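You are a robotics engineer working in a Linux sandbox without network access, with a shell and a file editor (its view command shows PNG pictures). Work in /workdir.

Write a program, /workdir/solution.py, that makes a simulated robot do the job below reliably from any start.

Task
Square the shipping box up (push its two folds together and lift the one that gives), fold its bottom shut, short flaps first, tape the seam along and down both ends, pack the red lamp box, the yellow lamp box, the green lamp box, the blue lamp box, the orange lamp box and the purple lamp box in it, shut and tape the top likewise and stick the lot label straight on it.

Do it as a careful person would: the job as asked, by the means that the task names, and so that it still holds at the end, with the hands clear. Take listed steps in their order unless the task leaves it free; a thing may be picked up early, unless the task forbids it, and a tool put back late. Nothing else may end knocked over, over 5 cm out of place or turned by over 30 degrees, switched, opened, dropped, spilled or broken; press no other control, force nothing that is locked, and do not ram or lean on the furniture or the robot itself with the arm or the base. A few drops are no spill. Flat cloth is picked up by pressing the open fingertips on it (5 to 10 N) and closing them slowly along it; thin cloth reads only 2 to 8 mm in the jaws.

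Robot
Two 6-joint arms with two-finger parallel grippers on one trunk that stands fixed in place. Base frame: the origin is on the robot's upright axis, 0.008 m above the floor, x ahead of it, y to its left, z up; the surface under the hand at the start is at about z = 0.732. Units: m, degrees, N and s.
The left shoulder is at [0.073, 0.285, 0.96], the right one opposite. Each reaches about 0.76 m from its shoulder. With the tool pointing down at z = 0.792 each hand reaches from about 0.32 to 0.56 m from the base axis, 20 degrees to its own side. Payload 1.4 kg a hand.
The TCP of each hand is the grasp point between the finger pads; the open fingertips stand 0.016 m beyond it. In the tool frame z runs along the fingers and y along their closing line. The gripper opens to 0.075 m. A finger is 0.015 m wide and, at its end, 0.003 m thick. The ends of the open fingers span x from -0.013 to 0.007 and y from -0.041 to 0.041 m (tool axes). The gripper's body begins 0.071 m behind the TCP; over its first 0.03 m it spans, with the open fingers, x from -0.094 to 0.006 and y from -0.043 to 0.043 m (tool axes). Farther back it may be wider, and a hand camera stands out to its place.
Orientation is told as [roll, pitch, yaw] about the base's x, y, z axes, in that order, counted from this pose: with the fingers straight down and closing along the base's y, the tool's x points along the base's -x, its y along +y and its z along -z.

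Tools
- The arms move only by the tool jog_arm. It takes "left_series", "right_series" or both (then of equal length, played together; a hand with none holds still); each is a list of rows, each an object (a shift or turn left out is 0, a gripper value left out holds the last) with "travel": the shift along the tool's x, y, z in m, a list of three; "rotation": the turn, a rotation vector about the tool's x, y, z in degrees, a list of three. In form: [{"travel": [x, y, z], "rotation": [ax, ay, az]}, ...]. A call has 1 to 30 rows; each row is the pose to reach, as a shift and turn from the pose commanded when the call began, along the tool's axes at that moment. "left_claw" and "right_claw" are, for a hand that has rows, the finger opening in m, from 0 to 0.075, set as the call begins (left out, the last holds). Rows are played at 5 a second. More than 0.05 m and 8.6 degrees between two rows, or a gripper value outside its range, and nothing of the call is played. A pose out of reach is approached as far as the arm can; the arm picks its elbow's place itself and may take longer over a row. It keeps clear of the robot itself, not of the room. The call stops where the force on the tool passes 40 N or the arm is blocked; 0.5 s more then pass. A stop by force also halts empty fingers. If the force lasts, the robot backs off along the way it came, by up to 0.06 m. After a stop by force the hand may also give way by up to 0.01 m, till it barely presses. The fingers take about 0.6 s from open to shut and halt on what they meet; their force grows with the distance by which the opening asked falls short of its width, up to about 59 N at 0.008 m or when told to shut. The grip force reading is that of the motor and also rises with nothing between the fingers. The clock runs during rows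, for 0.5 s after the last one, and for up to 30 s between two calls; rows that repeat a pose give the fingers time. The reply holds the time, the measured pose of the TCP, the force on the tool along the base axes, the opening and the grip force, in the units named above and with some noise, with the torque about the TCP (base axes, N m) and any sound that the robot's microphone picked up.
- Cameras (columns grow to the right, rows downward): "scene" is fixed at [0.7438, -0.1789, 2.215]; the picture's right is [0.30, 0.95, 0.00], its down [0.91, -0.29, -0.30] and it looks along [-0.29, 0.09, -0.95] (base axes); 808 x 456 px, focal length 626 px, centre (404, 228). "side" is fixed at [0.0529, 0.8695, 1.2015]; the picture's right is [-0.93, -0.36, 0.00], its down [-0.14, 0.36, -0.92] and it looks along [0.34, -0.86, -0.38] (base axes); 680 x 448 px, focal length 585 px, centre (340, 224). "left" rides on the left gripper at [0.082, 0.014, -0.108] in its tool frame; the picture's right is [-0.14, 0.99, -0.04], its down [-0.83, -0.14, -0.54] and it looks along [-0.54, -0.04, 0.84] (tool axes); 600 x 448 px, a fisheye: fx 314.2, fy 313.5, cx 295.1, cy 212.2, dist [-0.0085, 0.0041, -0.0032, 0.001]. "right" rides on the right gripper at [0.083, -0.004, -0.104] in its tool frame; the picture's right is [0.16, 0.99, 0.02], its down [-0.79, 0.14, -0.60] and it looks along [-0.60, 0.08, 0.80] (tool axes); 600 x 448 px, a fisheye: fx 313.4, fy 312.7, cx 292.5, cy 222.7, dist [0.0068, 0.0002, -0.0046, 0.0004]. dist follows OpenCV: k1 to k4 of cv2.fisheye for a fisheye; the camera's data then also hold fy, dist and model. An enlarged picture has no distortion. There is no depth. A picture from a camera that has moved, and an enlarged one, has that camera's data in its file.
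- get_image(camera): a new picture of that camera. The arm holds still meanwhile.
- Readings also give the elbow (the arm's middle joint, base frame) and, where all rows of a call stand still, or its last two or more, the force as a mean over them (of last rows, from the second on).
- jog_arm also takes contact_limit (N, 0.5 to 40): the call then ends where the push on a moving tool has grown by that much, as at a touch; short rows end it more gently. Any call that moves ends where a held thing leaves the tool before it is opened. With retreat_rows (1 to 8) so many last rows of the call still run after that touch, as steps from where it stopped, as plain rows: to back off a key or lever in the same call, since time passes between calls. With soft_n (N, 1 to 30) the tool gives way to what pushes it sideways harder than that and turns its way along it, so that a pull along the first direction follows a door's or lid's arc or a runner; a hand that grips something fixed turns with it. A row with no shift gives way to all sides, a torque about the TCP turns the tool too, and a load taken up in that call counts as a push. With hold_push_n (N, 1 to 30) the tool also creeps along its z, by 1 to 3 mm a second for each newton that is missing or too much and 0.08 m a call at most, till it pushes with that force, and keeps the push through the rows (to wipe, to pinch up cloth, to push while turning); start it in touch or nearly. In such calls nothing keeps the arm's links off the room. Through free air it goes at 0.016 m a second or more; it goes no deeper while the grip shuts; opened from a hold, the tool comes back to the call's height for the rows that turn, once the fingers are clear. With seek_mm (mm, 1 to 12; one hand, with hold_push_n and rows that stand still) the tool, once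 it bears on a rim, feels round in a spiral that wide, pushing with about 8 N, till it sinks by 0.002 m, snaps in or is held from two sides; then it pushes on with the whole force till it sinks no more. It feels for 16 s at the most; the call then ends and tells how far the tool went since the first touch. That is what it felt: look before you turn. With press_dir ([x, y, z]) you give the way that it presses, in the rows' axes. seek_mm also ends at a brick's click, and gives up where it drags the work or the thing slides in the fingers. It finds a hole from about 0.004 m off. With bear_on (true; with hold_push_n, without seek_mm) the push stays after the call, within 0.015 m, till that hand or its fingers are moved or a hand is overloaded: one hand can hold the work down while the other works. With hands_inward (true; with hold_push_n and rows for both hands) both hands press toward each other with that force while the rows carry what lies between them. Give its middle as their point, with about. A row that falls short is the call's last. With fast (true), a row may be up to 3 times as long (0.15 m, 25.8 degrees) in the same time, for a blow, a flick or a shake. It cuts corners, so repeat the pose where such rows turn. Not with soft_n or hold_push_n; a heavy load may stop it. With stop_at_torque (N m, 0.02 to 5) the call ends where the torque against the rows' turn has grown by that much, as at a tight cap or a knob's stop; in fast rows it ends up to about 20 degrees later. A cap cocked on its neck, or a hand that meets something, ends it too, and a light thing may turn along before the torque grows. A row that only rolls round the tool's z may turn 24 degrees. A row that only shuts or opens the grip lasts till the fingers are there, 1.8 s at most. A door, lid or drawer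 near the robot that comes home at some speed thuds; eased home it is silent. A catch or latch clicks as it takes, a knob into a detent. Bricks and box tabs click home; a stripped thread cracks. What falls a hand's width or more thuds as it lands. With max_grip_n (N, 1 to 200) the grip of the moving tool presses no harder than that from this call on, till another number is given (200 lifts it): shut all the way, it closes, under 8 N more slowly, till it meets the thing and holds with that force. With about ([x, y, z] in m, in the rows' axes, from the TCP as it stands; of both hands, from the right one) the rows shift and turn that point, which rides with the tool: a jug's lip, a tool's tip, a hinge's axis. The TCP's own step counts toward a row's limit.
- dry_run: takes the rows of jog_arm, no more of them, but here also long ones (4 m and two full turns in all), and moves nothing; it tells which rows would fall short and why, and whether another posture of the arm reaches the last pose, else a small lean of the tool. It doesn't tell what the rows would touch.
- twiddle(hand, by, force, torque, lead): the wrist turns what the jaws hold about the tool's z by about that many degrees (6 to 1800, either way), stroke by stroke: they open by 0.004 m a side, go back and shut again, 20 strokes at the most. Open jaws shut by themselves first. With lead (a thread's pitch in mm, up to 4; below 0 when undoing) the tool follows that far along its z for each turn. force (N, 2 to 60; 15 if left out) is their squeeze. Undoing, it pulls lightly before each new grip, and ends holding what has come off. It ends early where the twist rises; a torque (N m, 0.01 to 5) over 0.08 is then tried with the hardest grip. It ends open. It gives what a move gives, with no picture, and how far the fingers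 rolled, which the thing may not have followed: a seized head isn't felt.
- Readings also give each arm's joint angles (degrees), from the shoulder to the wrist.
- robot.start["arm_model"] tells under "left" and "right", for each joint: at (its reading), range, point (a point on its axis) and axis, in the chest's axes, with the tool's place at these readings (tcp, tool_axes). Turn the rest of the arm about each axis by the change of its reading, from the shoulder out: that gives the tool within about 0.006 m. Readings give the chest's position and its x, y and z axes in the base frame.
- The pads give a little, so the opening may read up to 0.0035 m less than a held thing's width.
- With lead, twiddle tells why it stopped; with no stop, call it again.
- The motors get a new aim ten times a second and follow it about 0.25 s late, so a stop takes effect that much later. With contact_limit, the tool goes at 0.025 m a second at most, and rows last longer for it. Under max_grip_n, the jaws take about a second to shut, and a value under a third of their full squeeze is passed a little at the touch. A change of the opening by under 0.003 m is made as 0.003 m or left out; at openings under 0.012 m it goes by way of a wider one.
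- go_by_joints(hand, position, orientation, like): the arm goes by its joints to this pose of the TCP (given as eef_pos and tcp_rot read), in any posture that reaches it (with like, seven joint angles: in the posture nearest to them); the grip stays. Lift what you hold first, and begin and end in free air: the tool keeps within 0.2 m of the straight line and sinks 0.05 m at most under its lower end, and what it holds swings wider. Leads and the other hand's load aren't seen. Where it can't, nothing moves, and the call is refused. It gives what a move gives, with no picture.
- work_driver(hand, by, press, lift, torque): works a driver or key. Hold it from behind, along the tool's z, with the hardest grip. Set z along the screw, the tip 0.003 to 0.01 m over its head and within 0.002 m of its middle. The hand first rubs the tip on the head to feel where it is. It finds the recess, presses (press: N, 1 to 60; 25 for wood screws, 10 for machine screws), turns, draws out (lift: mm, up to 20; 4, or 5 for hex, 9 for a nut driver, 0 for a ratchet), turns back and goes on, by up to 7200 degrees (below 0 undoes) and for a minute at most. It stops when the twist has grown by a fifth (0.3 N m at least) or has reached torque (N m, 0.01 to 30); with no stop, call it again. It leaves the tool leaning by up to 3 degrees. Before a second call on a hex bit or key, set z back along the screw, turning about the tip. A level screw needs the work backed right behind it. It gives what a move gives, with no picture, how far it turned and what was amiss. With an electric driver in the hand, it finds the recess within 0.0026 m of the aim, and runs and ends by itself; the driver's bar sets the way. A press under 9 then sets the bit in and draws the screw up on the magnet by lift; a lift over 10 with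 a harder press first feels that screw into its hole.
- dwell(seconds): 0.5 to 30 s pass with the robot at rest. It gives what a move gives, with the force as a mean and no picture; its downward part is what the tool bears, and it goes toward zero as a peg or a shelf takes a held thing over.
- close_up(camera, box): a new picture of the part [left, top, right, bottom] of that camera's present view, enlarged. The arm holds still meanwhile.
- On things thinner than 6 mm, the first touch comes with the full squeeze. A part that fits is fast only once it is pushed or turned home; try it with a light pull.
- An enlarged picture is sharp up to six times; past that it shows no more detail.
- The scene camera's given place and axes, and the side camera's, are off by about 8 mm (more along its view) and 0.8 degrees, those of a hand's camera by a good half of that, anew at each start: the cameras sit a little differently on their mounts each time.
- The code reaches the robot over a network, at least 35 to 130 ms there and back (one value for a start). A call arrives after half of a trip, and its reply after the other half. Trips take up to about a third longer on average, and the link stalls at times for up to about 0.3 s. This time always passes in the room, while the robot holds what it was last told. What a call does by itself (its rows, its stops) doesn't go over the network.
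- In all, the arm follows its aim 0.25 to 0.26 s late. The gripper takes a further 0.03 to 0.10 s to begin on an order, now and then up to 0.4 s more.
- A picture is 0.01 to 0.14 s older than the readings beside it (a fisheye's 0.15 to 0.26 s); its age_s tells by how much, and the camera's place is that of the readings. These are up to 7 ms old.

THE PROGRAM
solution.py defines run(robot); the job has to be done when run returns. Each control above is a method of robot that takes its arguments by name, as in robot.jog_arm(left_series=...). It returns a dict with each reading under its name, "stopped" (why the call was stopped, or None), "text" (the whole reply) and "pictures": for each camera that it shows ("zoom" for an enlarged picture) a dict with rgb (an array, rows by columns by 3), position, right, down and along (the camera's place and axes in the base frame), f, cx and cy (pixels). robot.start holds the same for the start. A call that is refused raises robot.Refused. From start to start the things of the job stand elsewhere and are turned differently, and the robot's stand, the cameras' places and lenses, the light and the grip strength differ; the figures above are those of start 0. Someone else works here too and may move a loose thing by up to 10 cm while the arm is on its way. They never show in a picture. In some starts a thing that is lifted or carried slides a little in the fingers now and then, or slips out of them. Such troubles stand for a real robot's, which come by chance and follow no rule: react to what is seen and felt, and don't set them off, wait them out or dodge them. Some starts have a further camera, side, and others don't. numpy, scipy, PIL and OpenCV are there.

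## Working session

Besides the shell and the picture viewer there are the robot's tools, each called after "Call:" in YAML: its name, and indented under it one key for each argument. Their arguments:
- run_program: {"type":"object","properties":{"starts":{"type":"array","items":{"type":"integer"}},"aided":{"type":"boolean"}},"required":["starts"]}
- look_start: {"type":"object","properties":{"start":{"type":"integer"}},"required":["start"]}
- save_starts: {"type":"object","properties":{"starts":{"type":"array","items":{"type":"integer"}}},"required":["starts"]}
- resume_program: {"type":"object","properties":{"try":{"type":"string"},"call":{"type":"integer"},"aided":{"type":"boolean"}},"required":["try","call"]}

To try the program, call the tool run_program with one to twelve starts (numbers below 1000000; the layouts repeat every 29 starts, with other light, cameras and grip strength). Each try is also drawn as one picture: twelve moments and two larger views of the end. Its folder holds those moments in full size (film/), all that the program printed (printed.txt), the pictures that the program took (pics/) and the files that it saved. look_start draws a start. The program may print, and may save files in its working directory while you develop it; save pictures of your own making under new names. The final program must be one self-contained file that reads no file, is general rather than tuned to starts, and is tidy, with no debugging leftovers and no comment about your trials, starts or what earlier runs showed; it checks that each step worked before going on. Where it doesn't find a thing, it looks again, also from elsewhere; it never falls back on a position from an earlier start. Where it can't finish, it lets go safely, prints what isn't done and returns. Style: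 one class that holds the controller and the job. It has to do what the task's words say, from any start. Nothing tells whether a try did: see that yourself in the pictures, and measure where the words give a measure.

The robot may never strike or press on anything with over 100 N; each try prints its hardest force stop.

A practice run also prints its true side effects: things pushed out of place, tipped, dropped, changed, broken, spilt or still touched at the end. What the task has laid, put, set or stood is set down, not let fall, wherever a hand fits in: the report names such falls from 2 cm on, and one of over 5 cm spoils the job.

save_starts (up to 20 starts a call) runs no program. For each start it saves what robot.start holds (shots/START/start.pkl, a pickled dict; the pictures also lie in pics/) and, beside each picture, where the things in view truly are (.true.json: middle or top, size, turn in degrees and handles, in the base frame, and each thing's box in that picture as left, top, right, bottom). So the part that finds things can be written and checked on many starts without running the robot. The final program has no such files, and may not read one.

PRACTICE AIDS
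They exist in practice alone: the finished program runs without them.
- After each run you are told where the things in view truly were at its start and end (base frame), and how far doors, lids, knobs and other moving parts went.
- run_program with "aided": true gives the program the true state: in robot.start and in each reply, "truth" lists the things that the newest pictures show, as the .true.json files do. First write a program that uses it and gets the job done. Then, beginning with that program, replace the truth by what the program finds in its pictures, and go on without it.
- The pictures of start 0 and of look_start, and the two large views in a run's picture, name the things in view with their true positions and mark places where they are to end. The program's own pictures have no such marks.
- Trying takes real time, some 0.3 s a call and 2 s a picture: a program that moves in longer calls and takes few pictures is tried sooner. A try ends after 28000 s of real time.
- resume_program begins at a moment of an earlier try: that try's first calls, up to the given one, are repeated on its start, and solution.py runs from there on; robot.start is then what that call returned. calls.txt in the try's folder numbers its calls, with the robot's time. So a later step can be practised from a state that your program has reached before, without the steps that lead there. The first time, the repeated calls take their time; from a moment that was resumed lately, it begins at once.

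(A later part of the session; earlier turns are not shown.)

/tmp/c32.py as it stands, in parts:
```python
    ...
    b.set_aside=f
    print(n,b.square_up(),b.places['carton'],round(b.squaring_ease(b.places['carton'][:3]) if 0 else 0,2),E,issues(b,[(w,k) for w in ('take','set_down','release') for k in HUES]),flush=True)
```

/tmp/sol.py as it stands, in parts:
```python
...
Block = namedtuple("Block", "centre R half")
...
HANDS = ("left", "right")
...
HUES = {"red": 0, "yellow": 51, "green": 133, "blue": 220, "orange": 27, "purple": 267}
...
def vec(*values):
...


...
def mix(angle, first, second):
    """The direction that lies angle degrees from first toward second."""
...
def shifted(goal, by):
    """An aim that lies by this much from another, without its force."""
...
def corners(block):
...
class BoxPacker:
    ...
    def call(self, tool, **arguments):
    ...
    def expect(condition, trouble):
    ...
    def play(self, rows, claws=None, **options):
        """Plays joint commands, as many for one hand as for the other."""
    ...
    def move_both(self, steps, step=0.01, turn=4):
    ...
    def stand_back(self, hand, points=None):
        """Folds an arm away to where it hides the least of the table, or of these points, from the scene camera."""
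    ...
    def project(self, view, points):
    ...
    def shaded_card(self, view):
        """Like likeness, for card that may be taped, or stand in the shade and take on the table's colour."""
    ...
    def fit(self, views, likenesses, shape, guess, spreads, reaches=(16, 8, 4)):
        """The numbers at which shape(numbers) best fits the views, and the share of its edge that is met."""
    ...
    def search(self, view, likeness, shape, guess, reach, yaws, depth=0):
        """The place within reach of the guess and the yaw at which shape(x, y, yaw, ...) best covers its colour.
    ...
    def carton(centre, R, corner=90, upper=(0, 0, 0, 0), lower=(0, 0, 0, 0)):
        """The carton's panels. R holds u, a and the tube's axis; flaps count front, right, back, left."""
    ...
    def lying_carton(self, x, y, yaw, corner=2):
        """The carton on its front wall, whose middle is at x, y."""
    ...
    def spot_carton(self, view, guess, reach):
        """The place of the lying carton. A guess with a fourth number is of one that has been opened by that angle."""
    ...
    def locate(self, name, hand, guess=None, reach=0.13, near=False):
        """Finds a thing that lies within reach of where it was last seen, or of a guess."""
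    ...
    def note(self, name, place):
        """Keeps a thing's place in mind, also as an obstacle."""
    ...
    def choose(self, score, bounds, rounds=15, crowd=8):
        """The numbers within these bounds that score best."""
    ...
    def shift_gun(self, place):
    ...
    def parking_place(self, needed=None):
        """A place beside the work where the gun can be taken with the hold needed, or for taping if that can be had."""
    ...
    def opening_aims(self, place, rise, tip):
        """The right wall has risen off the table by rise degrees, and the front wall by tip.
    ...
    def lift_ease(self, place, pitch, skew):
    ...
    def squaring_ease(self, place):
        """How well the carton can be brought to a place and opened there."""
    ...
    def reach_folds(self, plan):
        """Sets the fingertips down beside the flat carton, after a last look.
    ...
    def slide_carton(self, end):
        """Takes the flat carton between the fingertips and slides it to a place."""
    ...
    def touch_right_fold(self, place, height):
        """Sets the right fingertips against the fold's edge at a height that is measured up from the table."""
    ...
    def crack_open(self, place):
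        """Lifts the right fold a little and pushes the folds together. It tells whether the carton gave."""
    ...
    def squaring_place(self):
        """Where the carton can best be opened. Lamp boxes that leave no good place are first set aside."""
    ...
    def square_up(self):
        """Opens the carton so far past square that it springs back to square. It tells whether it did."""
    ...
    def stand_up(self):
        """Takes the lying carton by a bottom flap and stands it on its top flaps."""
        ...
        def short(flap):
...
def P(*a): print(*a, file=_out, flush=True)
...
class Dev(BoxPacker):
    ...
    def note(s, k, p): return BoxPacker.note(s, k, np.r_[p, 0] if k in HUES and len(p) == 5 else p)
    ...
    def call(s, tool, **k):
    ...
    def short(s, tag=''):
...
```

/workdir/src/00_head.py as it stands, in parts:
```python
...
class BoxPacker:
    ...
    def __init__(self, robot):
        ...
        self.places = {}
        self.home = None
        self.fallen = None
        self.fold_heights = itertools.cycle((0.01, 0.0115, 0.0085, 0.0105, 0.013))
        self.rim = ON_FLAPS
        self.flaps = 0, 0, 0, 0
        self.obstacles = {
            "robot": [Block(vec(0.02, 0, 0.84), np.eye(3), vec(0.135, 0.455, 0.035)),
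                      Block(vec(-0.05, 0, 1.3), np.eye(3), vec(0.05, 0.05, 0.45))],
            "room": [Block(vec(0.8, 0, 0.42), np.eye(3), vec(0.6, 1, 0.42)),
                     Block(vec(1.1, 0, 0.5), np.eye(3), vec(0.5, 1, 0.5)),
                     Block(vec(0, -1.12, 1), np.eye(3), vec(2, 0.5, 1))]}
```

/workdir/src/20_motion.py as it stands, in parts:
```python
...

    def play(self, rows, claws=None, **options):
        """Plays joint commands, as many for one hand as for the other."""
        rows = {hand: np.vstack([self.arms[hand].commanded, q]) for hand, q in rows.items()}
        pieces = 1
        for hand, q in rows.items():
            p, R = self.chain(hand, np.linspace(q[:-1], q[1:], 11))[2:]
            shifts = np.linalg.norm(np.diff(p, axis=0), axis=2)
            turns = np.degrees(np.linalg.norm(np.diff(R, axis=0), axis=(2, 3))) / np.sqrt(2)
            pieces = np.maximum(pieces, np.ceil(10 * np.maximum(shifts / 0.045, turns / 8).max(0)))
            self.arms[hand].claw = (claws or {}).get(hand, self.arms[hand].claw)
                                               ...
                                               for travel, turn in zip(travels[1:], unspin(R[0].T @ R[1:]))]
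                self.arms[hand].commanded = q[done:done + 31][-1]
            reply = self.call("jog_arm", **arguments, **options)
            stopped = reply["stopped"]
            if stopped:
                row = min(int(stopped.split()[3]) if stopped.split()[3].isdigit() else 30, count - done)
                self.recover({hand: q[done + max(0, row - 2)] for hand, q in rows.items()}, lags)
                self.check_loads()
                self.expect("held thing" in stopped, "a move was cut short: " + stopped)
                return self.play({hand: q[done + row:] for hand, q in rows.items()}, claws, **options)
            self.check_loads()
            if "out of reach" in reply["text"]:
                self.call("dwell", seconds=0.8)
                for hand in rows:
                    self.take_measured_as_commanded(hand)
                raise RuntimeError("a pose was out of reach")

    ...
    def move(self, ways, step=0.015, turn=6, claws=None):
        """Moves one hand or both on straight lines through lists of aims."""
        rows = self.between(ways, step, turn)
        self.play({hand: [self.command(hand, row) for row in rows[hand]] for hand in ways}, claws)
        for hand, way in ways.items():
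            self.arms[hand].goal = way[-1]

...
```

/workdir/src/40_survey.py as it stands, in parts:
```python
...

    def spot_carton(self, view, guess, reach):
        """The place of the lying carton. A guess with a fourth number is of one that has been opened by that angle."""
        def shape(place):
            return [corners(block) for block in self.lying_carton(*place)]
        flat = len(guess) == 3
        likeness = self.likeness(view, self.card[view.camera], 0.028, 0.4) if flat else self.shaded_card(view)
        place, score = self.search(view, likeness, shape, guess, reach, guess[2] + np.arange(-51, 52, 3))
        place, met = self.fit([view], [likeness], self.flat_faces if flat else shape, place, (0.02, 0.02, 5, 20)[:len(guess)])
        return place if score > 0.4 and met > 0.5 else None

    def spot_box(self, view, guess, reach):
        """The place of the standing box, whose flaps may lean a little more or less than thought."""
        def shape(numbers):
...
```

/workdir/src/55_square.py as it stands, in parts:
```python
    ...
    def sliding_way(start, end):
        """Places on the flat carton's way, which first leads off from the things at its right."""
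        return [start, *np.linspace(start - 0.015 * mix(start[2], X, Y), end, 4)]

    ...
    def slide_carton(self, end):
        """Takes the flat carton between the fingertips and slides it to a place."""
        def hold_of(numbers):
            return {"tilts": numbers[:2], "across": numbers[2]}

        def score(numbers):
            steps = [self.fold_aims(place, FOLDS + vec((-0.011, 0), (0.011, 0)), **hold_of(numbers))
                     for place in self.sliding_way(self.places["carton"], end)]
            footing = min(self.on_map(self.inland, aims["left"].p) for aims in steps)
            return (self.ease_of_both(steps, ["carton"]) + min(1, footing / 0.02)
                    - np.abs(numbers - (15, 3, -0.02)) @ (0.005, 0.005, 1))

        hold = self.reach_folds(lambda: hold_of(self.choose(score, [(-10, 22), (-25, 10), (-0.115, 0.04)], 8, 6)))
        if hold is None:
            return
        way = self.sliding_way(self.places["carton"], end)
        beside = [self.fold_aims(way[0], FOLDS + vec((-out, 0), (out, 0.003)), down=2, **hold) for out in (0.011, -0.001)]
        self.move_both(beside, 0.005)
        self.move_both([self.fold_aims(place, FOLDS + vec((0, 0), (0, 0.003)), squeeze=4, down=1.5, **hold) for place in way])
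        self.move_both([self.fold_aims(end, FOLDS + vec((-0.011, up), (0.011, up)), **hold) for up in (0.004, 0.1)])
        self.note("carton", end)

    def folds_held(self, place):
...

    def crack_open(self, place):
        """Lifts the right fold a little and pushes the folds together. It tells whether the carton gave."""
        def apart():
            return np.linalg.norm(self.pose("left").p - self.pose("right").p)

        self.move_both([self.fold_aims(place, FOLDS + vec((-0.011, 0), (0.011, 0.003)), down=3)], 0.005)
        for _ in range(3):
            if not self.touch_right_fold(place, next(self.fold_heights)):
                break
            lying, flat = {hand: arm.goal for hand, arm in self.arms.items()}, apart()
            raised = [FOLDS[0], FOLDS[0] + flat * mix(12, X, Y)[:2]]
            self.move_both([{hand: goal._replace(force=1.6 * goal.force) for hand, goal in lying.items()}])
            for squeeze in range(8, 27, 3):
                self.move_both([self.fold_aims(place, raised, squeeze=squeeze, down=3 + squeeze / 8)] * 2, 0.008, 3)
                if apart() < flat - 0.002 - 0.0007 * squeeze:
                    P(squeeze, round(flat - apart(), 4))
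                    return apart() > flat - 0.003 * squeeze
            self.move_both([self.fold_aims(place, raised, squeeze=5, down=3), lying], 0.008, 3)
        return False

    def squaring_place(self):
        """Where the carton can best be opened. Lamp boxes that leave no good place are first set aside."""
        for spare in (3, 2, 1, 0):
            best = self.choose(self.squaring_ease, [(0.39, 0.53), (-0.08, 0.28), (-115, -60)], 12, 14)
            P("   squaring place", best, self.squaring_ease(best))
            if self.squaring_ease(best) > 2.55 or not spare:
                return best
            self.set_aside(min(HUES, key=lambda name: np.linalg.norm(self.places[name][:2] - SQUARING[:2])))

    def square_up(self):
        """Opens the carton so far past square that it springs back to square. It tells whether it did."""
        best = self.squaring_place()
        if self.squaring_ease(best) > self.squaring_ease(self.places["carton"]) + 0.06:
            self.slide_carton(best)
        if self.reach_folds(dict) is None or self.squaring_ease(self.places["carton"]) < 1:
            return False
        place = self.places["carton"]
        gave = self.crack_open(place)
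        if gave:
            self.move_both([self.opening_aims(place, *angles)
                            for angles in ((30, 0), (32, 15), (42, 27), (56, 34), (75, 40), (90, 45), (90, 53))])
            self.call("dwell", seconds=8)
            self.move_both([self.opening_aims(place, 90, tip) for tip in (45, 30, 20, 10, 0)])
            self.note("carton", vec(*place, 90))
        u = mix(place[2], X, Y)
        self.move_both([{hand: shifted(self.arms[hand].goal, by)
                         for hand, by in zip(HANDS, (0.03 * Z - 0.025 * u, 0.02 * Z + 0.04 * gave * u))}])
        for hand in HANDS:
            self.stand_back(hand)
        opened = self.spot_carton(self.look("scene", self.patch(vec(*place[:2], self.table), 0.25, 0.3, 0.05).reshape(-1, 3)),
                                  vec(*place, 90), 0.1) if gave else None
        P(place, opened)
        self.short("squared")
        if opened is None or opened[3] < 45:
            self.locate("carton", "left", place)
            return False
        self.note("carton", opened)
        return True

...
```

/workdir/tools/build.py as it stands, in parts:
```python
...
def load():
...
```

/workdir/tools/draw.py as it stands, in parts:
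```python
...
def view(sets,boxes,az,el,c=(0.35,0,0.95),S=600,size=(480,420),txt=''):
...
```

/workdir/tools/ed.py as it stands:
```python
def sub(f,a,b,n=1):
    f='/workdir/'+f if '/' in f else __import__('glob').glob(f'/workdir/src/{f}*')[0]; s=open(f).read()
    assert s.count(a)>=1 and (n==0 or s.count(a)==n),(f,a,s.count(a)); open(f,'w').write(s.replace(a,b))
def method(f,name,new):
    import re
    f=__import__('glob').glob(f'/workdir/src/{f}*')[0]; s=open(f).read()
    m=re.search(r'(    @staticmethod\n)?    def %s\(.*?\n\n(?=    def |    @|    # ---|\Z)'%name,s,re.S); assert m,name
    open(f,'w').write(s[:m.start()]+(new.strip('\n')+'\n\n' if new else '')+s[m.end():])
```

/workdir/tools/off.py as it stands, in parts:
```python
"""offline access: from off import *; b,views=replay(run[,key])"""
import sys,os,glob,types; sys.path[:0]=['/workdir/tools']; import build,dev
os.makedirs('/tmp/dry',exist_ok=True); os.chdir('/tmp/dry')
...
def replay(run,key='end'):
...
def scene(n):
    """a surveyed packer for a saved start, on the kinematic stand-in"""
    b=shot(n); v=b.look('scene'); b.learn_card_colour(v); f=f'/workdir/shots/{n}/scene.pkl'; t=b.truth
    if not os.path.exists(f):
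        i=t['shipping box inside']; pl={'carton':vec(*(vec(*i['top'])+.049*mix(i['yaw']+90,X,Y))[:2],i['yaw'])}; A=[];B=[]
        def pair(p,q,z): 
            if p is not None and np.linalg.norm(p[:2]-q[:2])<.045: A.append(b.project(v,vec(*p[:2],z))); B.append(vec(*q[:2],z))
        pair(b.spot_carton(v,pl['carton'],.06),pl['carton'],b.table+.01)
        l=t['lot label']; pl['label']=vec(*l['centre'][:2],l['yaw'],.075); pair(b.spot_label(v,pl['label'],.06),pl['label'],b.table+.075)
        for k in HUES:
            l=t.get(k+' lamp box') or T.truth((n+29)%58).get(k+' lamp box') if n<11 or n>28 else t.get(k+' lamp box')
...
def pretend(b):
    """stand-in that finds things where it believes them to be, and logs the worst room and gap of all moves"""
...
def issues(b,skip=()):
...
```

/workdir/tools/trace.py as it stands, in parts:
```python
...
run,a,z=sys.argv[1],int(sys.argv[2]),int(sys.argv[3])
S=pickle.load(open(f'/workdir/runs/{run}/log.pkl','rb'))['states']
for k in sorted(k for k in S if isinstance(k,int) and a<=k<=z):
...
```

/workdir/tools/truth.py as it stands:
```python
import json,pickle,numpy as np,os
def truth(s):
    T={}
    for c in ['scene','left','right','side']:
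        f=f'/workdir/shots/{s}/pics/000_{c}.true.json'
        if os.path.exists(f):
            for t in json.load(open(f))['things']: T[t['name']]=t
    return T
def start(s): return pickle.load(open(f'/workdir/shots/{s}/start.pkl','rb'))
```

```bash
cd /workdir; cat src/70_turn.py src/75_pack.py src/80_label.py
```

```text
    # ------------------------------------------------------------------ turning the box over and sliding it

    def end_aims(self, place, across, up, squeeze=0, out=0, down=0):
        """Aims with the shut fingertips against the two end walls, at a point across the box and up from the table."""
        u, a, toward = mix(place[2], X, Y), mix(place[2], Y, -X), mix((place[2] - 90) / 2, X, Y)
        point, ahead = vec(*place[:2], self.table + up) + across * a, mix(75, np.cross(Z, toward), -Z)
        return {hand: aim(point - side * (LENGTH / 2 + 0.007 + out) * u,
                          frame(mix(48, side * toward, ahead), -toward) @ spin(-25 * side * Z), side * squeeze * u - down * Z)
                for hand, side in SIDE.items()}

    def clasp_box(self, across, up, squeeze):
        place = self.approach("box", lambda place: self.end_aims(place, across, up + 0.02, out=0.03))
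        self.move_both([self.end_aims(place, across, up, out=out) for out in (0.012, 0)])
        self.move_both([self.end_aims(place, across, up, share * squeeze) for share in (0.3, 0.6, 1)])
        apart = np.linalg.norm(self.pose("left").p - self.pose("right").p)
        P("   apart", apart)
        self.expect(abs(apart - LENGTH - 0.012) < 0.015, "the hands get no hold of the box")
        return place

    def leave_box(self, place, across, up):
        self.move_both([self.end_aims(place, across, up, squeeze) for squeeze in (7, 4, 0)]
                       + [self.end_aims(place, across, up, out=0.015), self.end_aims(place, across, up + 0.02, out=0.035)])
        self.note("box", place)
        for hand in HANDS:
            self.stand_back(hand)
        self.locate("box", "left")

    def slide_box(self, end):
        way = np.linspace(self.clasp_box(0, 0.085, 7), end, 4)
        self.move_both([self.end_aims(place, 0, 0.085, 7, down=0.7) for place in way], 0.008, 3)
        self.leave_box(end, 0, 0.085)

    def turn_over(self):
        """Lifts the box below its middle, so that it swings over between the fingertips, and rolls it onto its bottom."""
        across, up = 0.03, ON_FLAPS / 2
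        place = self.clasp_box(-across, up, 12)
        self.move_both([self.end_aims(place, *point, 12) for point in ((-0.015, 0.12), (0, 0.14), (0, 0.165))], 0.006)
        self.peek("lifted")
        edge, radius = -WIDTH / 2 - BOARD, np.hypot(WIDTH / 2 + BOARD + across, up)
        arc = [vec(edge, 0) + radius * mix(angle, X, Y)[:2] for angle in (80, 70, 60, 50)]
        self.move_both([self.end_aims(place, arc[0][0], 0.165, 12)])
        self.peek("back")
        self.move_both([self.end_aims(place, *point, 12) for point in (*arc, (across, up))], 0.006)
        self.peek("set")
        self.rim, self.flaps = ON_BOTTOM, (0, 0, 0, 0)
        self.leave_box(place, across, up)

    # ------------------------------------------------------------------ packing

    @staticmethod
    def lamp_holds(height, leans):
        """Poses of the hand on the upper end of a lamp box, in its frame. Those for a long reach are less deep."""
        return [aim((0.078 - height / 2 - 0.012 * np.hypot(*R[:2, 2])) * Z + (TIP - 0.012 * (abs(lean) > 55)) * R[:, 2], R)
                for lean in leans for R in (spin(yaw * Z) @ spin(lean * Y) @ DOWN for yaw in range(0, 360, 90))]

    def lamp_ease(self, name, place, hold, ignore=()):
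        return self.ease("right", [self.grasp(name, place, hold, up) for up in (0, 0.08)], (name, *ignore), place[3] + 0.016)

    def best_lamp_hold(self, name, ignore=()):
        """An upright hold if one can be had; of equal ones, that which is nearest to the hand's pose."""
        def score(hold):
            turn = np.linalg.norm(unspin(self.grasp(name, place, hold).R @ self.pose("right").R.T))
            return self.lamp_ease(name, place, hold, ignore) + 0.45 * (hold.R[2, 2] < -0.99) - 0.3 * hold.R[2, 2] - turn / 2000

        place = self.places[name]
        leans = (45, -45, 55, -55) if place[5] else (0, 15, -15, 30, -30, 45, -45, -56, -66)
        return max(self.lamp_holds(place[4], leans), key=score)

    def take_lamp(self, name):
        side = self.places[name][3]
        return self.take(name, "right", partial(self.best_lamp_hold, name), side + 0.016, 12, side)

    def set_lamp_down(self, name, hold, rightward=0):
        """Stands the held lamp box where it can be taken upright: near its last place, or so far to the right of that."""
        def place_of(numbers):
            return vec(*numbers, *last[3:5], 0)

        def score(numbers):
            place = place_of(numbers)
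            free = min(1, self.on_map(self.inland, place) / 0.02 - 2.5, self.gap(wire([self.lamp_block(place)]), ["table"]) / 0.03)
            if free < 0.5:
                return free - 9
            upright = max(self.lamp_ease(name, place, other) for other in self.lamp_holds(place[4], [0]))
            return free + min(upright, self.lamp_ease(name, place, hold)) - np.linalg.norm((place - last)[:2] + (0, rightward))

        last = self.places[name]
        bounds = [(0.3, 0.56), (-0.55, -0.1 - rightward), (-180, 180)]
        self.set_down("right", place_of(self.choose(score, bounds, 7, 16)), last[3] + 0.016)

    def set_aside(self, name):
        self.set_lamp_down(name, self.take_lamp(name), 0.15)
        self.stand_back("right")

    def clear_way_to(self, name):
        """Sets aside the lamp boxes that keep the hand from this one."""
        place = self.locate(name, "right")
        if self.lamp_ease(name, place, self.best_lamp_hold(name)) < 0.4:
            goal = self.grasp(name, place, self.best_lamp_hold(name, HUES))
            hand = self.balls("right", self.posture("right", goal)[0], place[3] + 0.016)
            for other in sorted(HUES.keys() & self.obstacles.keys() - {name}, key=lambda other: self.places[other][0]):
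                if block_gap(hand, self.obstacles[other][0]) < 0.012:
                    self.set_aside(other)

    @staticmethod
    def way_in(slot, hold, height):
        """Aims that lower a lamp box into its slot. In the far row it leans, which leaves the fingers room."""
        along, across = slot
        far, camera = across > 0, 180 * (along < 0)
        steps = [(0.035, 0.21, 20), (0.03, 0.15, 13), (0.025, 0.1, 8), (0.035, 0.03, 8), (across, 0.004, 8)] if far else \
                [(across + 0.01, 0.21, 20), (across + 0.005, 0.15, 13), (across, 0.1, 4), (across, 0.03, 0), (across, 0.001, 0)]
        turn, floor = spin(90 * round((camera - heading(hold.R[:, 0])) / 90) * Z), BOARD * (1 + bool(along)) - ON_BOTTOM
        return [aim(vec(along, a, floor + up) + spin(lean * X) @ turn @ (hold.p + height / 2 * Z), spin(lean * X) @ turn @ hold.R)
                for a, up, lean in steps]

    def packing_place(self):
        """Where the right hand reaches all the slots, with room round the lamp boxes."""
        def score(numbers):
            place = vec(*numbers, 90)
            way = [np.c_[walls[:, :3] @ spin(yaw * Z).T + (x, y, 0), walls[:, 3]]
                   for x, y, yaw, _ in np.linspace(self.places["box"], place, 7)[1:]]
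            free = min(1, self.gap(way[-1], ("box", "table")) / 0.07, self.on_map(self.inland, place) / 0.02 - 4.5,
                       self.gap(np.vstack(way), ("box", "table", "spot")) / 0.003 - 4)
            room = min(self.room("right", self.on_box(goal, place)) for goal in aims)
            sliding = self.ease_of_both([self.end_aims(place, 0.015, 0.09, out=out) for out in (0, 0.035)], ["box"])
            return 2 * free + min(1, room / 8) + sliding - np.abs(place - self.places["box"]) @ (1, 1, 0.002, 0)

        hold, walls = self.lamp_holds(LAMP_HEIGHT, [0])[0], wire(self.standing_box(vec(0, 0, 0, 90))[::3])
        aims = [goal for slot in SLOTS for goal in self.way_in(slot, hold, LAMP_HEIGHT)[:3]]
        return vec(*self.choose(score, [(0.37, 0.5), (-0.14, 0.08), (-75, -42)], 10, 8), 90)

    def bring_box_to_lamps(self):
        """Slides the box to where it can be packed. Lamp boxes that stand too close to there are first set aside."""
        for spare in (3, 2, 1, 0):
            self.things_moved()
            place = self.packing_place()
            gap, name = min((block_gap(wire(self.standing_box(place)), self.obstacles[name][0]), name) for name in HUES)
            if gap > 0.03 or not spare:
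                break
            self.set_aside(name)
        self.slide_box(place)

    def lower_into_box(self, way):
        """Lowers the held lamp box along its way in. It tells whether it got past its neighbours."""
        self.follow_box()
        self.work({"right": way[:3]}, 0.02)
        self.work({"right": way[3:4]}, 0.012)
        free = self.pose("right").p[2] < self.arms["right"].goal.p[2] + 0.014
        self.work({"right": way[4:] if free else way[2::-1]}, 0.012)
        return free

    def pack(self, name, slot):
        """Stands a lamp box in its slot. One that can't be taken upright is first brought to where it can."""
        self.clear_way_to(name)
        for _ in range(3):
            hold = self.take_lamp(name)
            if hold.R[2, 2] < -0.99:
                break
            self.set_lamp_down(name, hold)
        self.expect(self.arms["right"].load, f"the right hand gets no upright hold of the {title(name)}")
        side, height = self.places[name][3:5]
        way = self.way_in(slot, hold, height)
        self.travel("right", self.on_box(way[0]))
        self.insist(partial(self.lower_into_box, way), f"the {title(name)} doesn't go in")
        P("   miss", self.release("right", side + 0.01))
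        self.work({"right": [shifted(way[-1], 0.03 * Z), way[2], shifted(way[1], 0.02 * Z)]}, 0.02)

    # ------------------------------------------------------------------ labelling

    @staticmethod
    def label_holds():
        """Pinches on the end of the label that juts from the feeder, in its frame."""
        return [aim(-0.032 * Y, frame(mix(skew, mix(pitch, Y, -Z), -X), side * mix(pitch, Z, Y)))
                for pitch in (24, 30, 36) for skew in (0, 10, -10, 20, 30, 45) for side in (1, -1)]

    @staticmethod
    def held_label(pose, hold):
        """The label as it sticks out of the fingers and droops."""
        R = pose.R @ hold.R.T @ spin((-7 - np.degrees(np.arcsin(abs(hold.R[1, 1])))) * X)
        return Block(pose.p - R @ hold.p, R, LABEL / 2)

    def label_way(self, place, hold, steps):
        """Aims of the pinch that lie back and up from where it holds the label at a place."""
        return [shifted(self.grasp("label", place, hold, up), back * mix(place[2], -Y, X)) for back, up in steps]

    def label_place(self):
        """Where the label belongs: on the middle of a long flap, along the seam."""
        return vec(*self.on_box(aim(FLAP / 2 * Y, DOWN)).p[:2], self.places["box"][2] - 90, self.rim + 0.002)

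    def seen_label_hold(self, hold):
        """The hold on the label as the scene camera shows it, if it does."""
        def slid(slide):
            return aim(hold.p + (*slide[:2], 0), spin(slide[2] * hold.R[:, 1]) @ hold.R)

        pose = self.pose("left")
        view = self.look("scene", self.patch(self.held_label(pose, hold).centre, 0.08, 0.08, 0.08).reshape(-1, 3))
        slide, met = self.fit([view], [self.paper(view, pose.p)], lambda slide: [corners(self.held_label(pose, slid(slide)))],
                              ZERO, (0.005, 0.003, 6), (32, 16, 8, 4))
        P("   label", slide, round(met, 2))
        return slid(slide) if met > 0.45 else None

    def take_label(self):
        """Peels the label off its feeder, and tells the hold on it."""
        def ease(hold):
            taking = self.ease("left", self.label_way(self.places["label"], hold, way_in + way_out), ["label"], 0.025, ("table", "feeder"))
            return min(taking, self.ease("left", self.label_way(self.label_place(), hold, [(0, 0.01), (0.05, 0.04)]), (), 0.012, ["box"]))

        way_in, way_out = [(0.035, 0.008), (0, -0.002)], [(-0.002, 0.015), (-0.008, 0.04), (0, 0.06), (0.02, 0.11)]
        for _ in range(3):
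            self.locate("label", "left")
            hold = max(self.label_holds(), key=ease)
            place = self.approach("label", lambda place: {"left": self.label_way(place, hold, way_in)[0]}, 0.025)
            self.move({"left": self.label_way(place, hold, way_in)}, 0.008)
            self.grip("left", 0)
            self.move({"left": self.label_way(place, hold, way_out)}, 0.007)
            hold = self.seen_label_hold(hold)
            if hold:
                return hold
            self.grip("left", 0.025)
        raise RuntimeError("the left hand gets no hold of the label")

    def dab(self, along, across):
        """The way of the right fingertips down onto a spot of the label."""
        point = self.on_box(aim(vec(along, FLAP / 2 + across, 0.002), DOWN)).p
        R = spin(heading(point - self.arms["right"].base) * Z) @ DOWN
        press = self.leaned("right", aim(point, R, -8 * Z), -R[:, 1], range(20, 55, 5))
        return [shifted(press, 0.015 * Z), shifted(press, ZERO), press]

    def stick_label(self):
        """Lays the label's free end on the box, holds that down while the pinch draws out, and presses it on all over."""
        self.locate("box", "right")
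        hold = self.take_label()
        balls = wire([self.held_label(aim(ZERO, np.eye(3)), hold)])
        self.arms["left"].load = SimpleNamespace(name="label", weight=0, centre=ZERO, point=ZERO, balls=balls, hold=hold)
        self.approach("box", lambda _: {"left": self.label_way(self.label_place(), hold, [(-0.011, 0.07)])[0]})
        hold, place = self.seen_label_hold(hold) or hold, self.label_place()
        self.move({"left": self.label_way(place, hold, ((-0.011, 0.06), (-0.011, 0.04), (-0.004, 0.022), (0, 0.008)))}, 0.005)
        self.arms["left"].load = None
        dabs = [self.dab(along, across) for along in np.linspace(0.035, -0.038, 6) for across in (-0.014, 0.014)]
        self.travel("right", shifted(dabs[0][0], 0.02 * Z), 0)
        self.move({"right": self.dab(0.028, 0)})
        self.grip("left", 0.012)
        self.move({"left": self.label_way(place, hold, ((0.02, 0.008), (0.06, 0.03)))}, 0.005)
        self.stand_back("left")
        self.move({"right": self.dab(0.028, 0)[::-1] + [goal for dab in dabs for goal in dab + dab[::-1]]}, 0.01)
        self.stand_back("right")
        seen = self.locate("label", "right", place, 0.04)
        P("   label at", seen - place)
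        self.expect(abs(wrap(seen[2] - self.locate("box", "right")[2] - 90, 180)) < 5, "the label doesn't lie straight")
```

```bash
cd /workdir; cat src/38_calib.py; cat > /tmp/c36.py <<'E'
import sys,glob,warnings; warnings.simplefilter('ignore'); sys.path.insert(0,'/workdir/tools')
from off import *
for run in sys.argv[1:]:
    b,V=replay(run); L=pickle.load(open(f'/workdir/runs/{run}/log.pkl','rb'))['states']
    for v in V:
        if v.camera!='scene' or not L['s2']<v.n<=L.get('s3',999) or 'shipping box' not in v.truth: continue
        c=Dev(SimpleNamespace(start={}),pickle.loads(zlib.decompress(L[v.n]))); g=c.places['carton'][:3]
        px=b.project(v,vec(*g[:2],b.table))
        if not (50<px[0]<750): continue
        th=[x['now'] for k,x in v.truth.items() if 'wall' in k][:1]
        shape=lambda place:[corners(block) for block in b.lying_carton(*place)]
        lk=b.shaded_card(v); out=[]
        for c0 in (90,60,35,10):
            p,s=b.search(v,lk,shape,vec(*g,c0),.1,g[2]+np.arange(-21,22,3)); p,m=b.fit([v],[lk],shape,p,(.02,.02,5,20)); out.append((round(m,2),round(s,2),c0,p.round(3).tolist()))
        f=b.spot_carton(v,g,.1)
        print(run[-7:],v.n,th,'best',*max(out),'flat',None if f is None else f.round(3))
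E
cd tools; ../py /tmp/c36.py 120_start23 116_start20 117_start4
```

```text
    # ------------------------------------------------------------------ calibration

    def viewpoints(self, hand, points, count, farthest=0.42, facing=Z):
        """Postures, as unlike each other as can be, from which a hand's camera sees points that face this way."""
        arm = self.arms[hand]
        q = self.random.uniform(np.maximum(arm.low + 5, (-75, -45, 0, -70, 30, -110)),
                                np.minimum(arm.high - 5, (75, 80, 160, 90, 150, 110)), (60000, 6))
        eyes, axes = self.camera_pose(hand, q)
        sight = points.mean(0) - eyes
        seen = (points - eyes[:, None]) @ axes
        across, down = np.moveaxis(np.degrees(np.arctan2(seen[..., :2], seen[..., 2:])), -1, 0)
        good = ((np.abs(across) < 50) & (down > -40) & (down < 36)).all(1) & (unit(sight) @ facing < -0.6)
        q, distance = q[good], np.linalg.norm(sight[good], axis=1)
        good = (self.clearance(hand, q) > 0.035) & self.faces_outward(hand, q)
        q, distance = q[good], distance[good]
        if len(q) < count:
            return q
        q = q[distance <= max(farthest, np.percentile(distance, 40))]
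        chosen = [q[np.abs(q - self.joints(hand)).max(1).argmin()]]
        while len(chosen) < count:
            apart = np.linalg.norm((q[:, None] - chosen) * (1, 0.7, 0.7, 1, 1, 0.5), axis=2)
            chosen.append(q[apart.min(1).argmax()])
        return sorted(chosen, key=lambda posture: posture[5])

    def card_likeness(self, view, points):
        """Where a view shows card, whose colour in this camera is read off at the points."""
        pixels = self.project(view, points)
        rgb = self.sample(self.smooth(view), pixels)[self.sample(self.unhidden(view), pixels) > 0.5]
        rgb = rgb[(np.linalg.norm(self.tint(rgb) - self.tint(self.card[view.camera]), axis=1) < 0.07) & (rgb[:, 0] > 60)]
        if len(rgb) > 20:
            self.card[view.camera] = np.median(rgb, 0)
        return self.likeness(view, self.card[view.camera], 0.028, 0.4)

    def adjust(self, views, place):
        """Finds the joints' zero errors, the cameras' errors and the table's height from views of the flat carton."""
        def shape(numbers):
            self.table, self.camera_errors["scene"] = numbers[3], numbers[4:10]
            for hand, part in zip(HANDS, numbers[10:].reshape(2, 15)):
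                arm, upright = self.arms[hand], vec(0, 25, 90, 65, 90, 0)
                arm.offsets, self.camera_errors[hand] = part[:6], part[9:]
                arm.shift = part[6:9] - np.diff(self.chain(hand, upright + [0 * arm.offsets, arm.offsets])[2], axis=0)[0]
            return self.flat_faces(numbers[:3])

        middle = self.patch(vec(*place[:2], self.table) + WIDTH / 2 * mix(place[2], X, Y), 0.08, 0.1)
        likenesses = [self.card_likeness(view, middle) for view in views]
        spreads = np.r_[0.05, 0.05, 5, 0.02, 0.008, 0.008, 0.015, [0.6] * 3,
                        [0.4, 0.12, 0.12, 3, 3, 3, 0.002, 0.002, 0.002, 0.004, 0.004, 0.008, 0.4, 0.4, 0.4] * 2]
        numbers, met = self.fit(views, likenesses, shape, np.r_[place, self.table, np.zeros(36)], spreads, (40, 24, 12, 6, 4))
        return numbers[:3], met

    def calibrate(self):
        """Brings both arms and their cameras into line with the scene camera."""
        guess, reach = vec(0.47, 0.06, -90), 0.25
        for _ in range(3):
            place = self.locate("carton", "left", guess, reach)
            u = mix(place[2], X, Y)
            sheet = Block(vec(*place[:2], self.table) + WIDTH / 2 * u, frame(Z, np.cross(Z, u)), vec(0.16, 0.11, 0))
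            around = corners(sheet._replace(half=1.45 * sheet.half))
            views = [self.look("scene", around)]
            for hand in HANDS:
                for q in self.viewpoints(hand, corners(sheet), 8):
                    self.travel(hand, self.pose_at(hand, q))
                    views.append(self.look(hand))
                self.stand_back(hand)
            place, met = self.adjust(views, place)
            guess, reach = self.locate("carton", "left", place, 0.12), 0.12
            if met > 0.6 and np.linalg.norm((guess - place) * (1, 1, 0.003)) < 0.005:
                return
        raise RuntimeError("the cameras don't agree on where the carton lies")

    def feel_table(self, hand):
        """Sets the fingertips on a bare spot of the table, and so finds their true height."""
        spots = self.patch(vec(0.42, 0.2 * SIDE[hand], self.table), 0.14, 0.34, 0.02).reshape(-1, 3)
        spots = spots[self.on_map(self.inland, spots) > 0.025]
        touch = max((aim(spot, spin((heading(spot - self.arms[hand].base) + roll) * Z) @ DOWN)
                     for spot in spots for roll in (-80, 0, 80)),
                    key=lambda goal: self.ease(hand, [goal], (), 0) - abs(goal.p[1]))
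        self.travel(hand, shifted(touch, 0.04 * Z), 0)
        self.move({hand: [shifted(touch, -0.015 * Z)]}, 0.008)
        error = self.pose(hand).p[2] - self.table
        self.move({hand: [shifted(touch, 0.06 * Z)]})
        if abs(error) > 0.011:
            raise RuntimeError("the table isn't felt where it is seen")
        self.arms[hand].shift = self.arms[hand].shift - error * Z
        self.stand_back(hand)

start23 94 [2.0] best 1.08 0.59 35 [0.569, 0.149, -121.846, 3.076] flat [   0.568    0.149 -121.641]
start23 95 [2.0] best 1.08 0.63 60 [0.569, 0.149, -121.989, 4.743] flat [   0.568    0.149 -121.646]
start23 102 [2.0] best 1.01 0.65 60 [0.485, 0.212, -68.648, 4.843] flat [  0.486   0.211 -68.085]
start23 103 [2.0] best 1.02 0.84 10 [0.485, 0.212, -68.52, 4.951] flat [  0.486   0.212 -68.087]
start23 123 [9.7] best 0.98 0.8 35 [0.406, 0.323, -69.002, 10.278] flat [  0.408   0.328 -68.147]
start23 124 [9.7] best 0.97 0.92 10 [0.407, 0.325, -69.085, 8.756] flat [  0.409   0.329 -68.528]
start23 127 [9.7] best 0.95 0.67 60 [0.405, 0.324, -69.282, 12.403] flat [  0.41    0.325 -68.654]
start23 128 [9.7] best 0.97 0.68 60 [0.405, 0.325, -69.318, 12.163] flat [  0.41    0.326 -68.748]
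start23 135 [24.6] best 1.02 0.82 10 [0.465, 0.219, -66.635, 25.6] flat None
start23 137 [24.6] best 1.02 0.73 60 [0.465, 0.219, -66.631, 25.673] flat None
start23 146 [24.6] best 1.02 0.88 35 [0.464, 0.219, -66.857, 27.315] flat None
start23 148 [155.4] best 1.03 0.82 10 [0.464, 0.219, -66.859, 27.219] flat None
start23 161 [24.6] best 1.0 0.91 35 [0.466, 0.218, -66.697, 25.612] flat None
start23 163 [155.4] best 1.0 0.87 10 [0.465, 0.219, -66.643, 24.816] flat None
start23 175 [24.6] best 1.0 0.9 35 [0.465, 0.218, -66.753, 25.385] flat None
start23 177 [155.4] best 1.0 0.91 35 [0.465, 0.219, -66.721, 24.918] flat None
start23 183 [24.6] best 1.02 0.74 60 [0.464, 0.219, -66.931, 27.945] flat None
start23 185 [155.4] best 1.02 0.74 60 [0.464, 0.219, -66.931, 27.954] flat None
start23 191 [24.6] best 1.01 0.74 10 [0.464, 0.219, -66.846, 27.692] flat None
start23 193 [155.4] best 1.01 0.74 10 [0.464, 0.219, -66.811, 27.648] flat None
start23 231 [24.6] best 1.17 0.88 35 [0.465, 0.219, -66.845, 25.478] flat None
start23 233 [24.6] best 1.17 0.89 35 [0.465, 0.219, -66.837, 25.439] flat None
start23 254 [24.6] best 1.01 0.86 35 [0.465, 0.218, -66.918, 26.869] flat None
start23 256 [155.4] best 1.01 0.88 35 [0.465, 0.218, -66.973, 26.811] flat None
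start20 95 [2.0] best 1.02 0.76 10 [0.415, 0.182, -87.475, 5.947] flat [  0.415   0.181 -86.759]
start20 96 [2.0] best 1.0 0.73 10 [0.414, 0.182, -87.344, 5.657] flat [  0.414   0.181 -86.507]
start20 103 [2.0] best 1.02 0.65 60 [0.47, 0.231, -105.329, 5.294] flat [   0.47     0.231 -104.623]
start20 106 [2.0] best 1.01 0.8 10 [0.47, 0.231, -105.269, 4.922] flat [   0.47     0.231 -104.649]
start20 107 [2.0] best 1.01 0.76 10 [0.468, 0.231, -105.113, 6.19] flat [   0.469    0.231 -104.467]
start20 115 [] best 1.0 0.9 10 [0.465, 0.212, -105.039, 5.477] flat [   0.465    0.212 -104.408]
start20 118 [2.0] best 1.13 0.74 10 [0.465, 0.212, -105.049, 5.144] flat [   0.465    0.212 -104.373]
start20 119 [2.0] best 1.1 0.65 35 [0.463, 0.213, -104.884, 6.49] flat [   0.464    0.212 -104.229]
start20 126 [2.0] best 1.02 0.83 10 [0.396, 0.229, -67.201, 8.354] flat [  0.398   0.227 -66.433]
start20 127 [2.0] best 1.0 0.65 35 [0.396, 0.228, -66.958, 7.143] flat [  0.397   0.226 -66.197]
start20 146 [88.3] best 0.95 0.9 90 [0.403, 0.213, -69.713, 92.597] flat None
```

```bash
cd /workdir/tools; cat > /tmp/e.py <<'E'
import sys; sys.path.insert(0,'/workdir/tools')
from ed import *
sub('00','vec(0.05, 0.05, 0.45))]','vec(0.074, 0.074, 0.45))]')
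sub('20','''    def play(self, rows, claws=None, **options):
        """Plays joint commands, as many for one hand as for the other."""''','''    def play(self, rows, claws=None, jolts=0, **options):
        """Plays joint commands, as many for one hand as for the other. After so many stops by force, it still goes on."""''')
sub('20','''                self.expect("held thing" in stopped, "a move was cut short: " + stopped)
                return self.play({hand: q[done + row:] for hand, q in rows.items()}, claws, **options)''','''                jolts -= "held thing" not in stopped
                self.expect(jolts >= 0, "a move was cut short: " + stopped)
                return self.play({hand: q[done + row:] for hand, q in rows.items()}, claws, jolts, **options)''')
sub('20','''for row in rows[hand]] for hand in ways}, claws)''','''for row in rows[hand]] for hand in ways}, claws, 2)''')
method('40','spot_carton','''    def spot_carton(self, view, guess, reach):
        """The place of the lying carton. A guess with a fourth number is of one that may gape by any angle."""
        def shape(place):
            return [corners(block) for block in self.lying_carton(*place)]
        flat, fits = len(guess) == 3, [(None, 0.5)]
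        likeness = self.likeness(view, self.card[view.camera], 0.028, 0.4) if flat else self.shaded_card(view)
        for start in [guess] if flat else [vec(*guess[:3], corner) for corner in (90, 55, 20)]:
            place, score = self.search(view, likeness, shape, start, reach, guess[2] + np.arange(-51, 52, 3))
            if score > 0.4:
                fits.append(self.fit([view], [likeness], self.flat_faces if flat else shape, place, (0.02, 0.02, 5, 20)[:len(guess)]))
        return max(fits, key=lambda fit: fit[1])[0]
''')
sub('55','''        return [start, *np.linspace(start - 0.015 * mix(start[2], X, Y), end, 4)]''','''        return [start[:3], *np.linspace(start[:3] - 0.015 * mix(start[2], X, Y), end, 4)]''')
sub('55','''        self.note("carton", end)
''','''        self.note("carton", vec(*end, *self.places["carton"][3:]))
''')
sub('55','''        for _ in range(3):
            if not self.touch_right_fold(place, next(self.fold_heights)):
                break
''','''        for _ in range(3):
            if gape > 15:
                self.move_both([self.opening_aims(place, gape, 0)], 0.005)
            elif not self.touch_right_fold(place, next(self.fold_heights)):
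                break
            if gape > 24:
                return True
''')
sub('55','def crack_open(self, place):','def crack_open(self, place, gape):')
sub('55','self.squaring_ease(best) > 2.55','self.squaring_ease(best) > 2.62')
method('55','square_up','''    def square_up(self):
        """Opens the carton so far past square that it springs back to square. It tells whether it did."""
        best, gape = self.squaring_place(), self.places["carton"][3:].sum()
        if gape < 30 and self.squaring_ease(best) > self.squaring_ease(self.places["carton"][:3]) + 0.06:
            self.slide_carton(best)
        if self.reach_folds(dict) is None or self.squaring_ease(self.places["carton"][:3]) < 1:
            return False
        place, gape = self.places["carton"][:3], self.places["carton"][3:].sum()
        gave = self.crack_open(place, gape)
        if gave:
            self.move_both([self.opening_aims(place, max(rise, gape), tip)
                            for rise, tip in ((30, 0), (32, 15), (42, 27), (56, 34), (75, 40), (90, 45), (90, 53))])
            self.call("dwell", seconds=8)
            self.move_both([self.opening_aims(place, 90, tip) for tip in (45, 30, 20, 10, 0)])
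            self.note("carton", vec(*place, 90))
        u = mix(place[2], X, Y)
        self.move_both([{hand: shifted(self.arms[hand].goal, by)
                         for hand, by in zip(HANDS, (0.03 * Z - 0.025 * u, 0.02 * Z + 0.04 * gave * u))}])
        for hand in HANDS:
            self.stand_back(hand)
        opened = self.locate("carton", "left", vec(*place, 90), 0.16)
        P(place, opened)
        self.short("squared")
        self.note("carton", opened[:3] if opened[3] < 9 else opened)
        return opened[3] > 82
''')
E
../py /tmp/e.py; cat /tmp/c32.py; cat both.sh
```

```text
import sys; sys.path.insert(0,'/workdir/tools')
from off import *
for n in map(int,sys.argv[1:]):
    b=pretend(scene(n)); b.crack_open=lambda p:1; b.spot_carton=lambda v,g,r:g; b.home=b.places['gun']; b.shift_gun(b.parking_place()); b.W=.046; b.log=[]
    sa=b.set_aside; E=[]
    def f(k): p=b.places[k]; sa(k); E.append((k,p[:2].round(2),b.places[k][:2].round(2)))
    b.set_aside=f
    print(n,b.square_up(),b.places['carton'],round(b.squaring_ease(b.places['carton'][:3]) if 0 else 0,2),E,issues(b,[(w,k) for w in ('take','set_down','release') for k in HUES]),flush=True)
#!/bin/bash
# runs a script over all layouts on two cores
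cd /workdir; export OMP_NUM_THREADS=1 OPENBLAS_NUM_THREADS=1
./py $1 $(seq 0 14) > /tmp/o1 2>&1 & ./py $1 $(seq 15 29) > /tmp/o2 2>&1; wait; cat /tmp/o1 /tmp/o2 | cut -c1-${2:-220}
```

```bash
cd /workdir; cat > /tmp/c32.py <<'E'
import sys,warnings; warnings.simplefilter('ignore'); sys.path.insert(0,'/workdir/tools')
from off import *
for n in map(int,sys.argv[1:]):
    b=pretend(scene(n)); b.crack_open=lambda p,g:1; b.spot_carton=lambda v,g,r:g; b.home=b.places['gun']; b.shift_gun(b.parking_place()); b.W=.046; b.log=[]
    sa=b.set_aside; E=[]; sp=b.squaring_place; S=[]
    def f(k): p=b.places[k]; sa(k); E.append(k)
    def g(): p=sp(); S.append(round(b.squaring_ease(p),2)); return p
    b.set_aside=f; b.squaring_place=g
    try: b.square_up()
    except Exception as e: print(repr(e))
    b.note('carton',vec(*b.places['carton'][:3],90)); p=b.places['carton']; e=b.lift_ease(p,*b.choose(lambda a:b.lift_ease(p,*a),[(5,25),(12,22)])); b.stand_up()
    print(n,p[:3].round(3),S,round(e,2),E,issues(b,[(w,k) for w in ('take','set_down','release') for k in HUES]),flush=True)
E
timeout 570 bash tools/both.sh /tmp/c32.py 200
cat > dev/d60.py <<'E'
def main(s):
    s.obstacles['robot'][1]=Block(vec(-0.05, 0, 1.3), np.eye(3), vec(0.074, 0.074, 0.45))
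    for h in HANDS: s.stand_back(h)
    P(s.locate('carton','left',vec(.465,.219,-66.6,25)))
    oa=s.opening_aims; s.opening_aims=lambda p,r,t: oa(p,min(r,65),min(t,30))
    P(s.square_up()); del s.opening_aims
    P(s.square_up()); s.stand_up(); s.short('stood')
E
cd tools; ../py dev.py d60 120_start23 135
```

```text
/workdir/runs/120_start23 135
```

```bash
cat /tmp/o1 /tmp/o2 | cut -c1-200; pgrep -fa c32
```

```text
0 [  0.44    0.092 -80.349] [np.float64(2.81)] 0.9 [] square_up/l/table:0
1 [  0.444   0.062 -84.982] [np.float64(2.84)] 0.9 [] square_up/l/table:0
2 [  0.433   0.17  -72.743] [np.float64(2.67)] 0.9 [] square_up/l/table:0
3 [  0.453   0.094 -76.196] [np.float64(2.78)] 0.91 [] square_up/l/table:0
4 [  0.476   0.085 -76.377] [np.float64(2.75)] 0.91 ['orange', 'yellow'] square_up/l/table:0 square_up/r/room:-13
5 [  0.423   0.069 -88.603] [np.float64(2.87)] 0.9 [] square_up/l/table:0 stand_up/l/room:-16
6 [  0.435   0.087 -82.345] [np.float64(2.82)] 0.9 [] square_up/l/table:0
7 [  0.446   0.151 -70.855] [np.float64(2.69)] 0.9 [] square_up/l/table:0
8 [  0.406   0.073 -91.792] [np.float64(2.76)] 0.88 [] square_up/l/table:0
9 [  0.432   0.16  -72.122] [np.float64(2.68)] 0.89 [] square_up/l/table:0
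10 [  0.417   0.097 -87.815] [np.float64(2.74)] 0.88 ['yellow', 'red'] square_up/l/table:0
15 [  0.453   0.064 -83.372] [np.float64(2.82)] 0.91 [] square_up/l/table:0 stand_up/l/room:-21
16 [  0.417   0.107 -80.424] [np.float64(2.8)] 0.9 ['purple', 'orange', 'blue'] square_up/l/table:0
17 [  0.465   0.134 -75.177] [np.float64(2.7)] 0.91 [] square_up/l/table:0
18 [  0.529   0.095 -87.61 ] [np.float64(2.53)] 0.9 ['blue', 'green', 'yellow'] square_up/l/table:1
19 [  0.426   0.082 -82.768] [np.float64(2.85)] 0.9 [] square_up/l/table:0
20 [  0.429   0.143 -75.634] [np.float64(2.73)] 0.9 ['red', 'green', 'yellow'] square_up/l/table:0
21 [  0.434   0.165 -72.228] [np.float64(2.68)] 0.9 ['yellow', 'red'] square_up/l/table:0
22 [  0.434   0.095 -81.18 ] [np.float64(2.82)] 0.9 ['orange', 'green'] square_up/l/table:0
```

Call:
resume_program:
  try: "120_start23"
  call: 135
  aided: true

```text
start 23: the program ran to its end; ended at 516 s after 66 calls; force stops 0; side effects: none; picture: runs/121_start23/film.png
truly, at the start (base frame, m): shipping box middle [0.568, 0.148, 0.751], turned -121.0 degrees; red lamp box middle [0.73, -0.129, 0.792], turned -106.0 degrees; shipping box inside top [0.525, 0.174, 0.828], turned -121.0 degrees; yellow lamp box middle [0.415, -0.121, 0.792], turned -74.0 degrees; green lamp box middle [0.561, -0.339, 0.792], turned -98.0 degrees; blue lamp box middle [0.601, -0.173, 0.792], turned 29.0 degrees; orange lamp box middle [0.47, -0.193, 0.792], turned -64.0 degrees; purple lamp box middle [0.419, -0.292, 0.792], turned 19.0 degrees; lot label middle [0.531, 0.581, 0.824], turned -98.0 degrees; shipping box back bottom flap middle [0.41, 0.069, 0.76], turned to 0.0 degrees (shut 90.0, open 0.0); shipping box right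 bottom flap middle [0.395, 0.037, 0.754], turned to -0.0 degrees (shut 90.0, open 0.0); shipping box front bottom flap middle [0.487, 0.197, 0.751], turned to 0.0 degrees (shut 90.0, open 0.0); shipping box back wall middle [0.49, 0.02, 0.76], turned to 178.0 degrees (shut 90.0, open 0.0); shipping box right wall middle [0.471, -0.01, 0.754], turned to 2.0 degrees (shut 90.0, open 0.0); shipping box left bottom flap middle [0.509, 0.225, 0.758], turned to 0.0 degrees (shut 90.0, open 0.0); shipping box left wall middle [0.586, 0.178, 0.758], turned to 2.0 degrees (shut 90.0, open 0.0)
truly, at the end (base frame, m): shipping box middle [0.357, 0.035, 0.881], turned -68.0 degrees; red lamp box middle [0.73, -0.129, 0.792], turned -106.0 degrees; shipping box inside top [0.428, 0.064, 0.93], turned -68.0 degrees; yellow lamp box middle [0.465, -0.36, 0.792], turned 24.0 degrees; green lamp box middle [0.561, -0.339, 0.792], turned -98.0 degrees; blue lamp box middle [0.601, -0.173, 0.792], turned 29.0 degrees; orange lamp box middle [0.47, -0.193, 0.792], turned -64.0 degrees; purple lamp box middle [0.419, -0.292, 0.792], turned 19.0 degrees; lot label middle [0.531, 0.581, 0.824], turned -98.0 degrees; shipping box left bottom flap middle [0.388, 0.165, 0.971], turned to -0.1 degrees (shut 90.0, open 0.0); shipping box left wall middle [0.388, 0.165, 0.881], turned to 87.6 degrees (shut 90.0, open 0.0); shipping box front bottom flap middle [0.358, 0.036, 0.975], turned to 1.0 degrees (shut 90.0, open 0.0); shipping box left top flap middle [0.389, 0.164, 0.791], turned to 0.7 degrees (shut 90.0, open 0.0); blue tape gun middle [0.414, 0.569, 0.778], turned 116.0 degrees; shipping box back bottom flap middle [0.502, 0.086, 0.975], turned to 0.4 degrees (shut 90.0, open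 0.0)
truly, parts that move: shipping box back bottom flap turns from 90 (shut) to 0 (open) degrees: 0 at the start, -4.1 to 0.4 on the way, 0.4 at the end; shipping box right bottom flap turns from 90 (shut) to 0 (open) degrees: -0 at the start, -0.2 to -0 on the way, -0.1 at the end; shipping box front bottom flap turns from 90 (shut) to 0 (open) degrees: 0 at the start, 0 to 1 on the way, 1 at the end; shipping box back wall turns from 90 (shut) to 0 (open) degrees: 178 at the start, 45 to 178 on the way, 92.4 at the end; shipping box right wall turns from 90 (shut) to 0 (open) degrees: 2 at the start, 2 to 135 on the way, 87.6 at the end; shipping box left bottom flap turns from 90 (shut) to 0 (open) degrees: 0 at the start, -0.1 to 0 on the way, -0.1 at the end; shipping box left wall turns from 90 (shut) to 0 (open) degrees: 2 at the start, 2 to 135 on the way, 87.6 at the end; shipping box left top flap turns from 90 (shut) to 0 (open) degrees: 0 at the start, 0 to 1.2 on the way, 0.7 at the end
```

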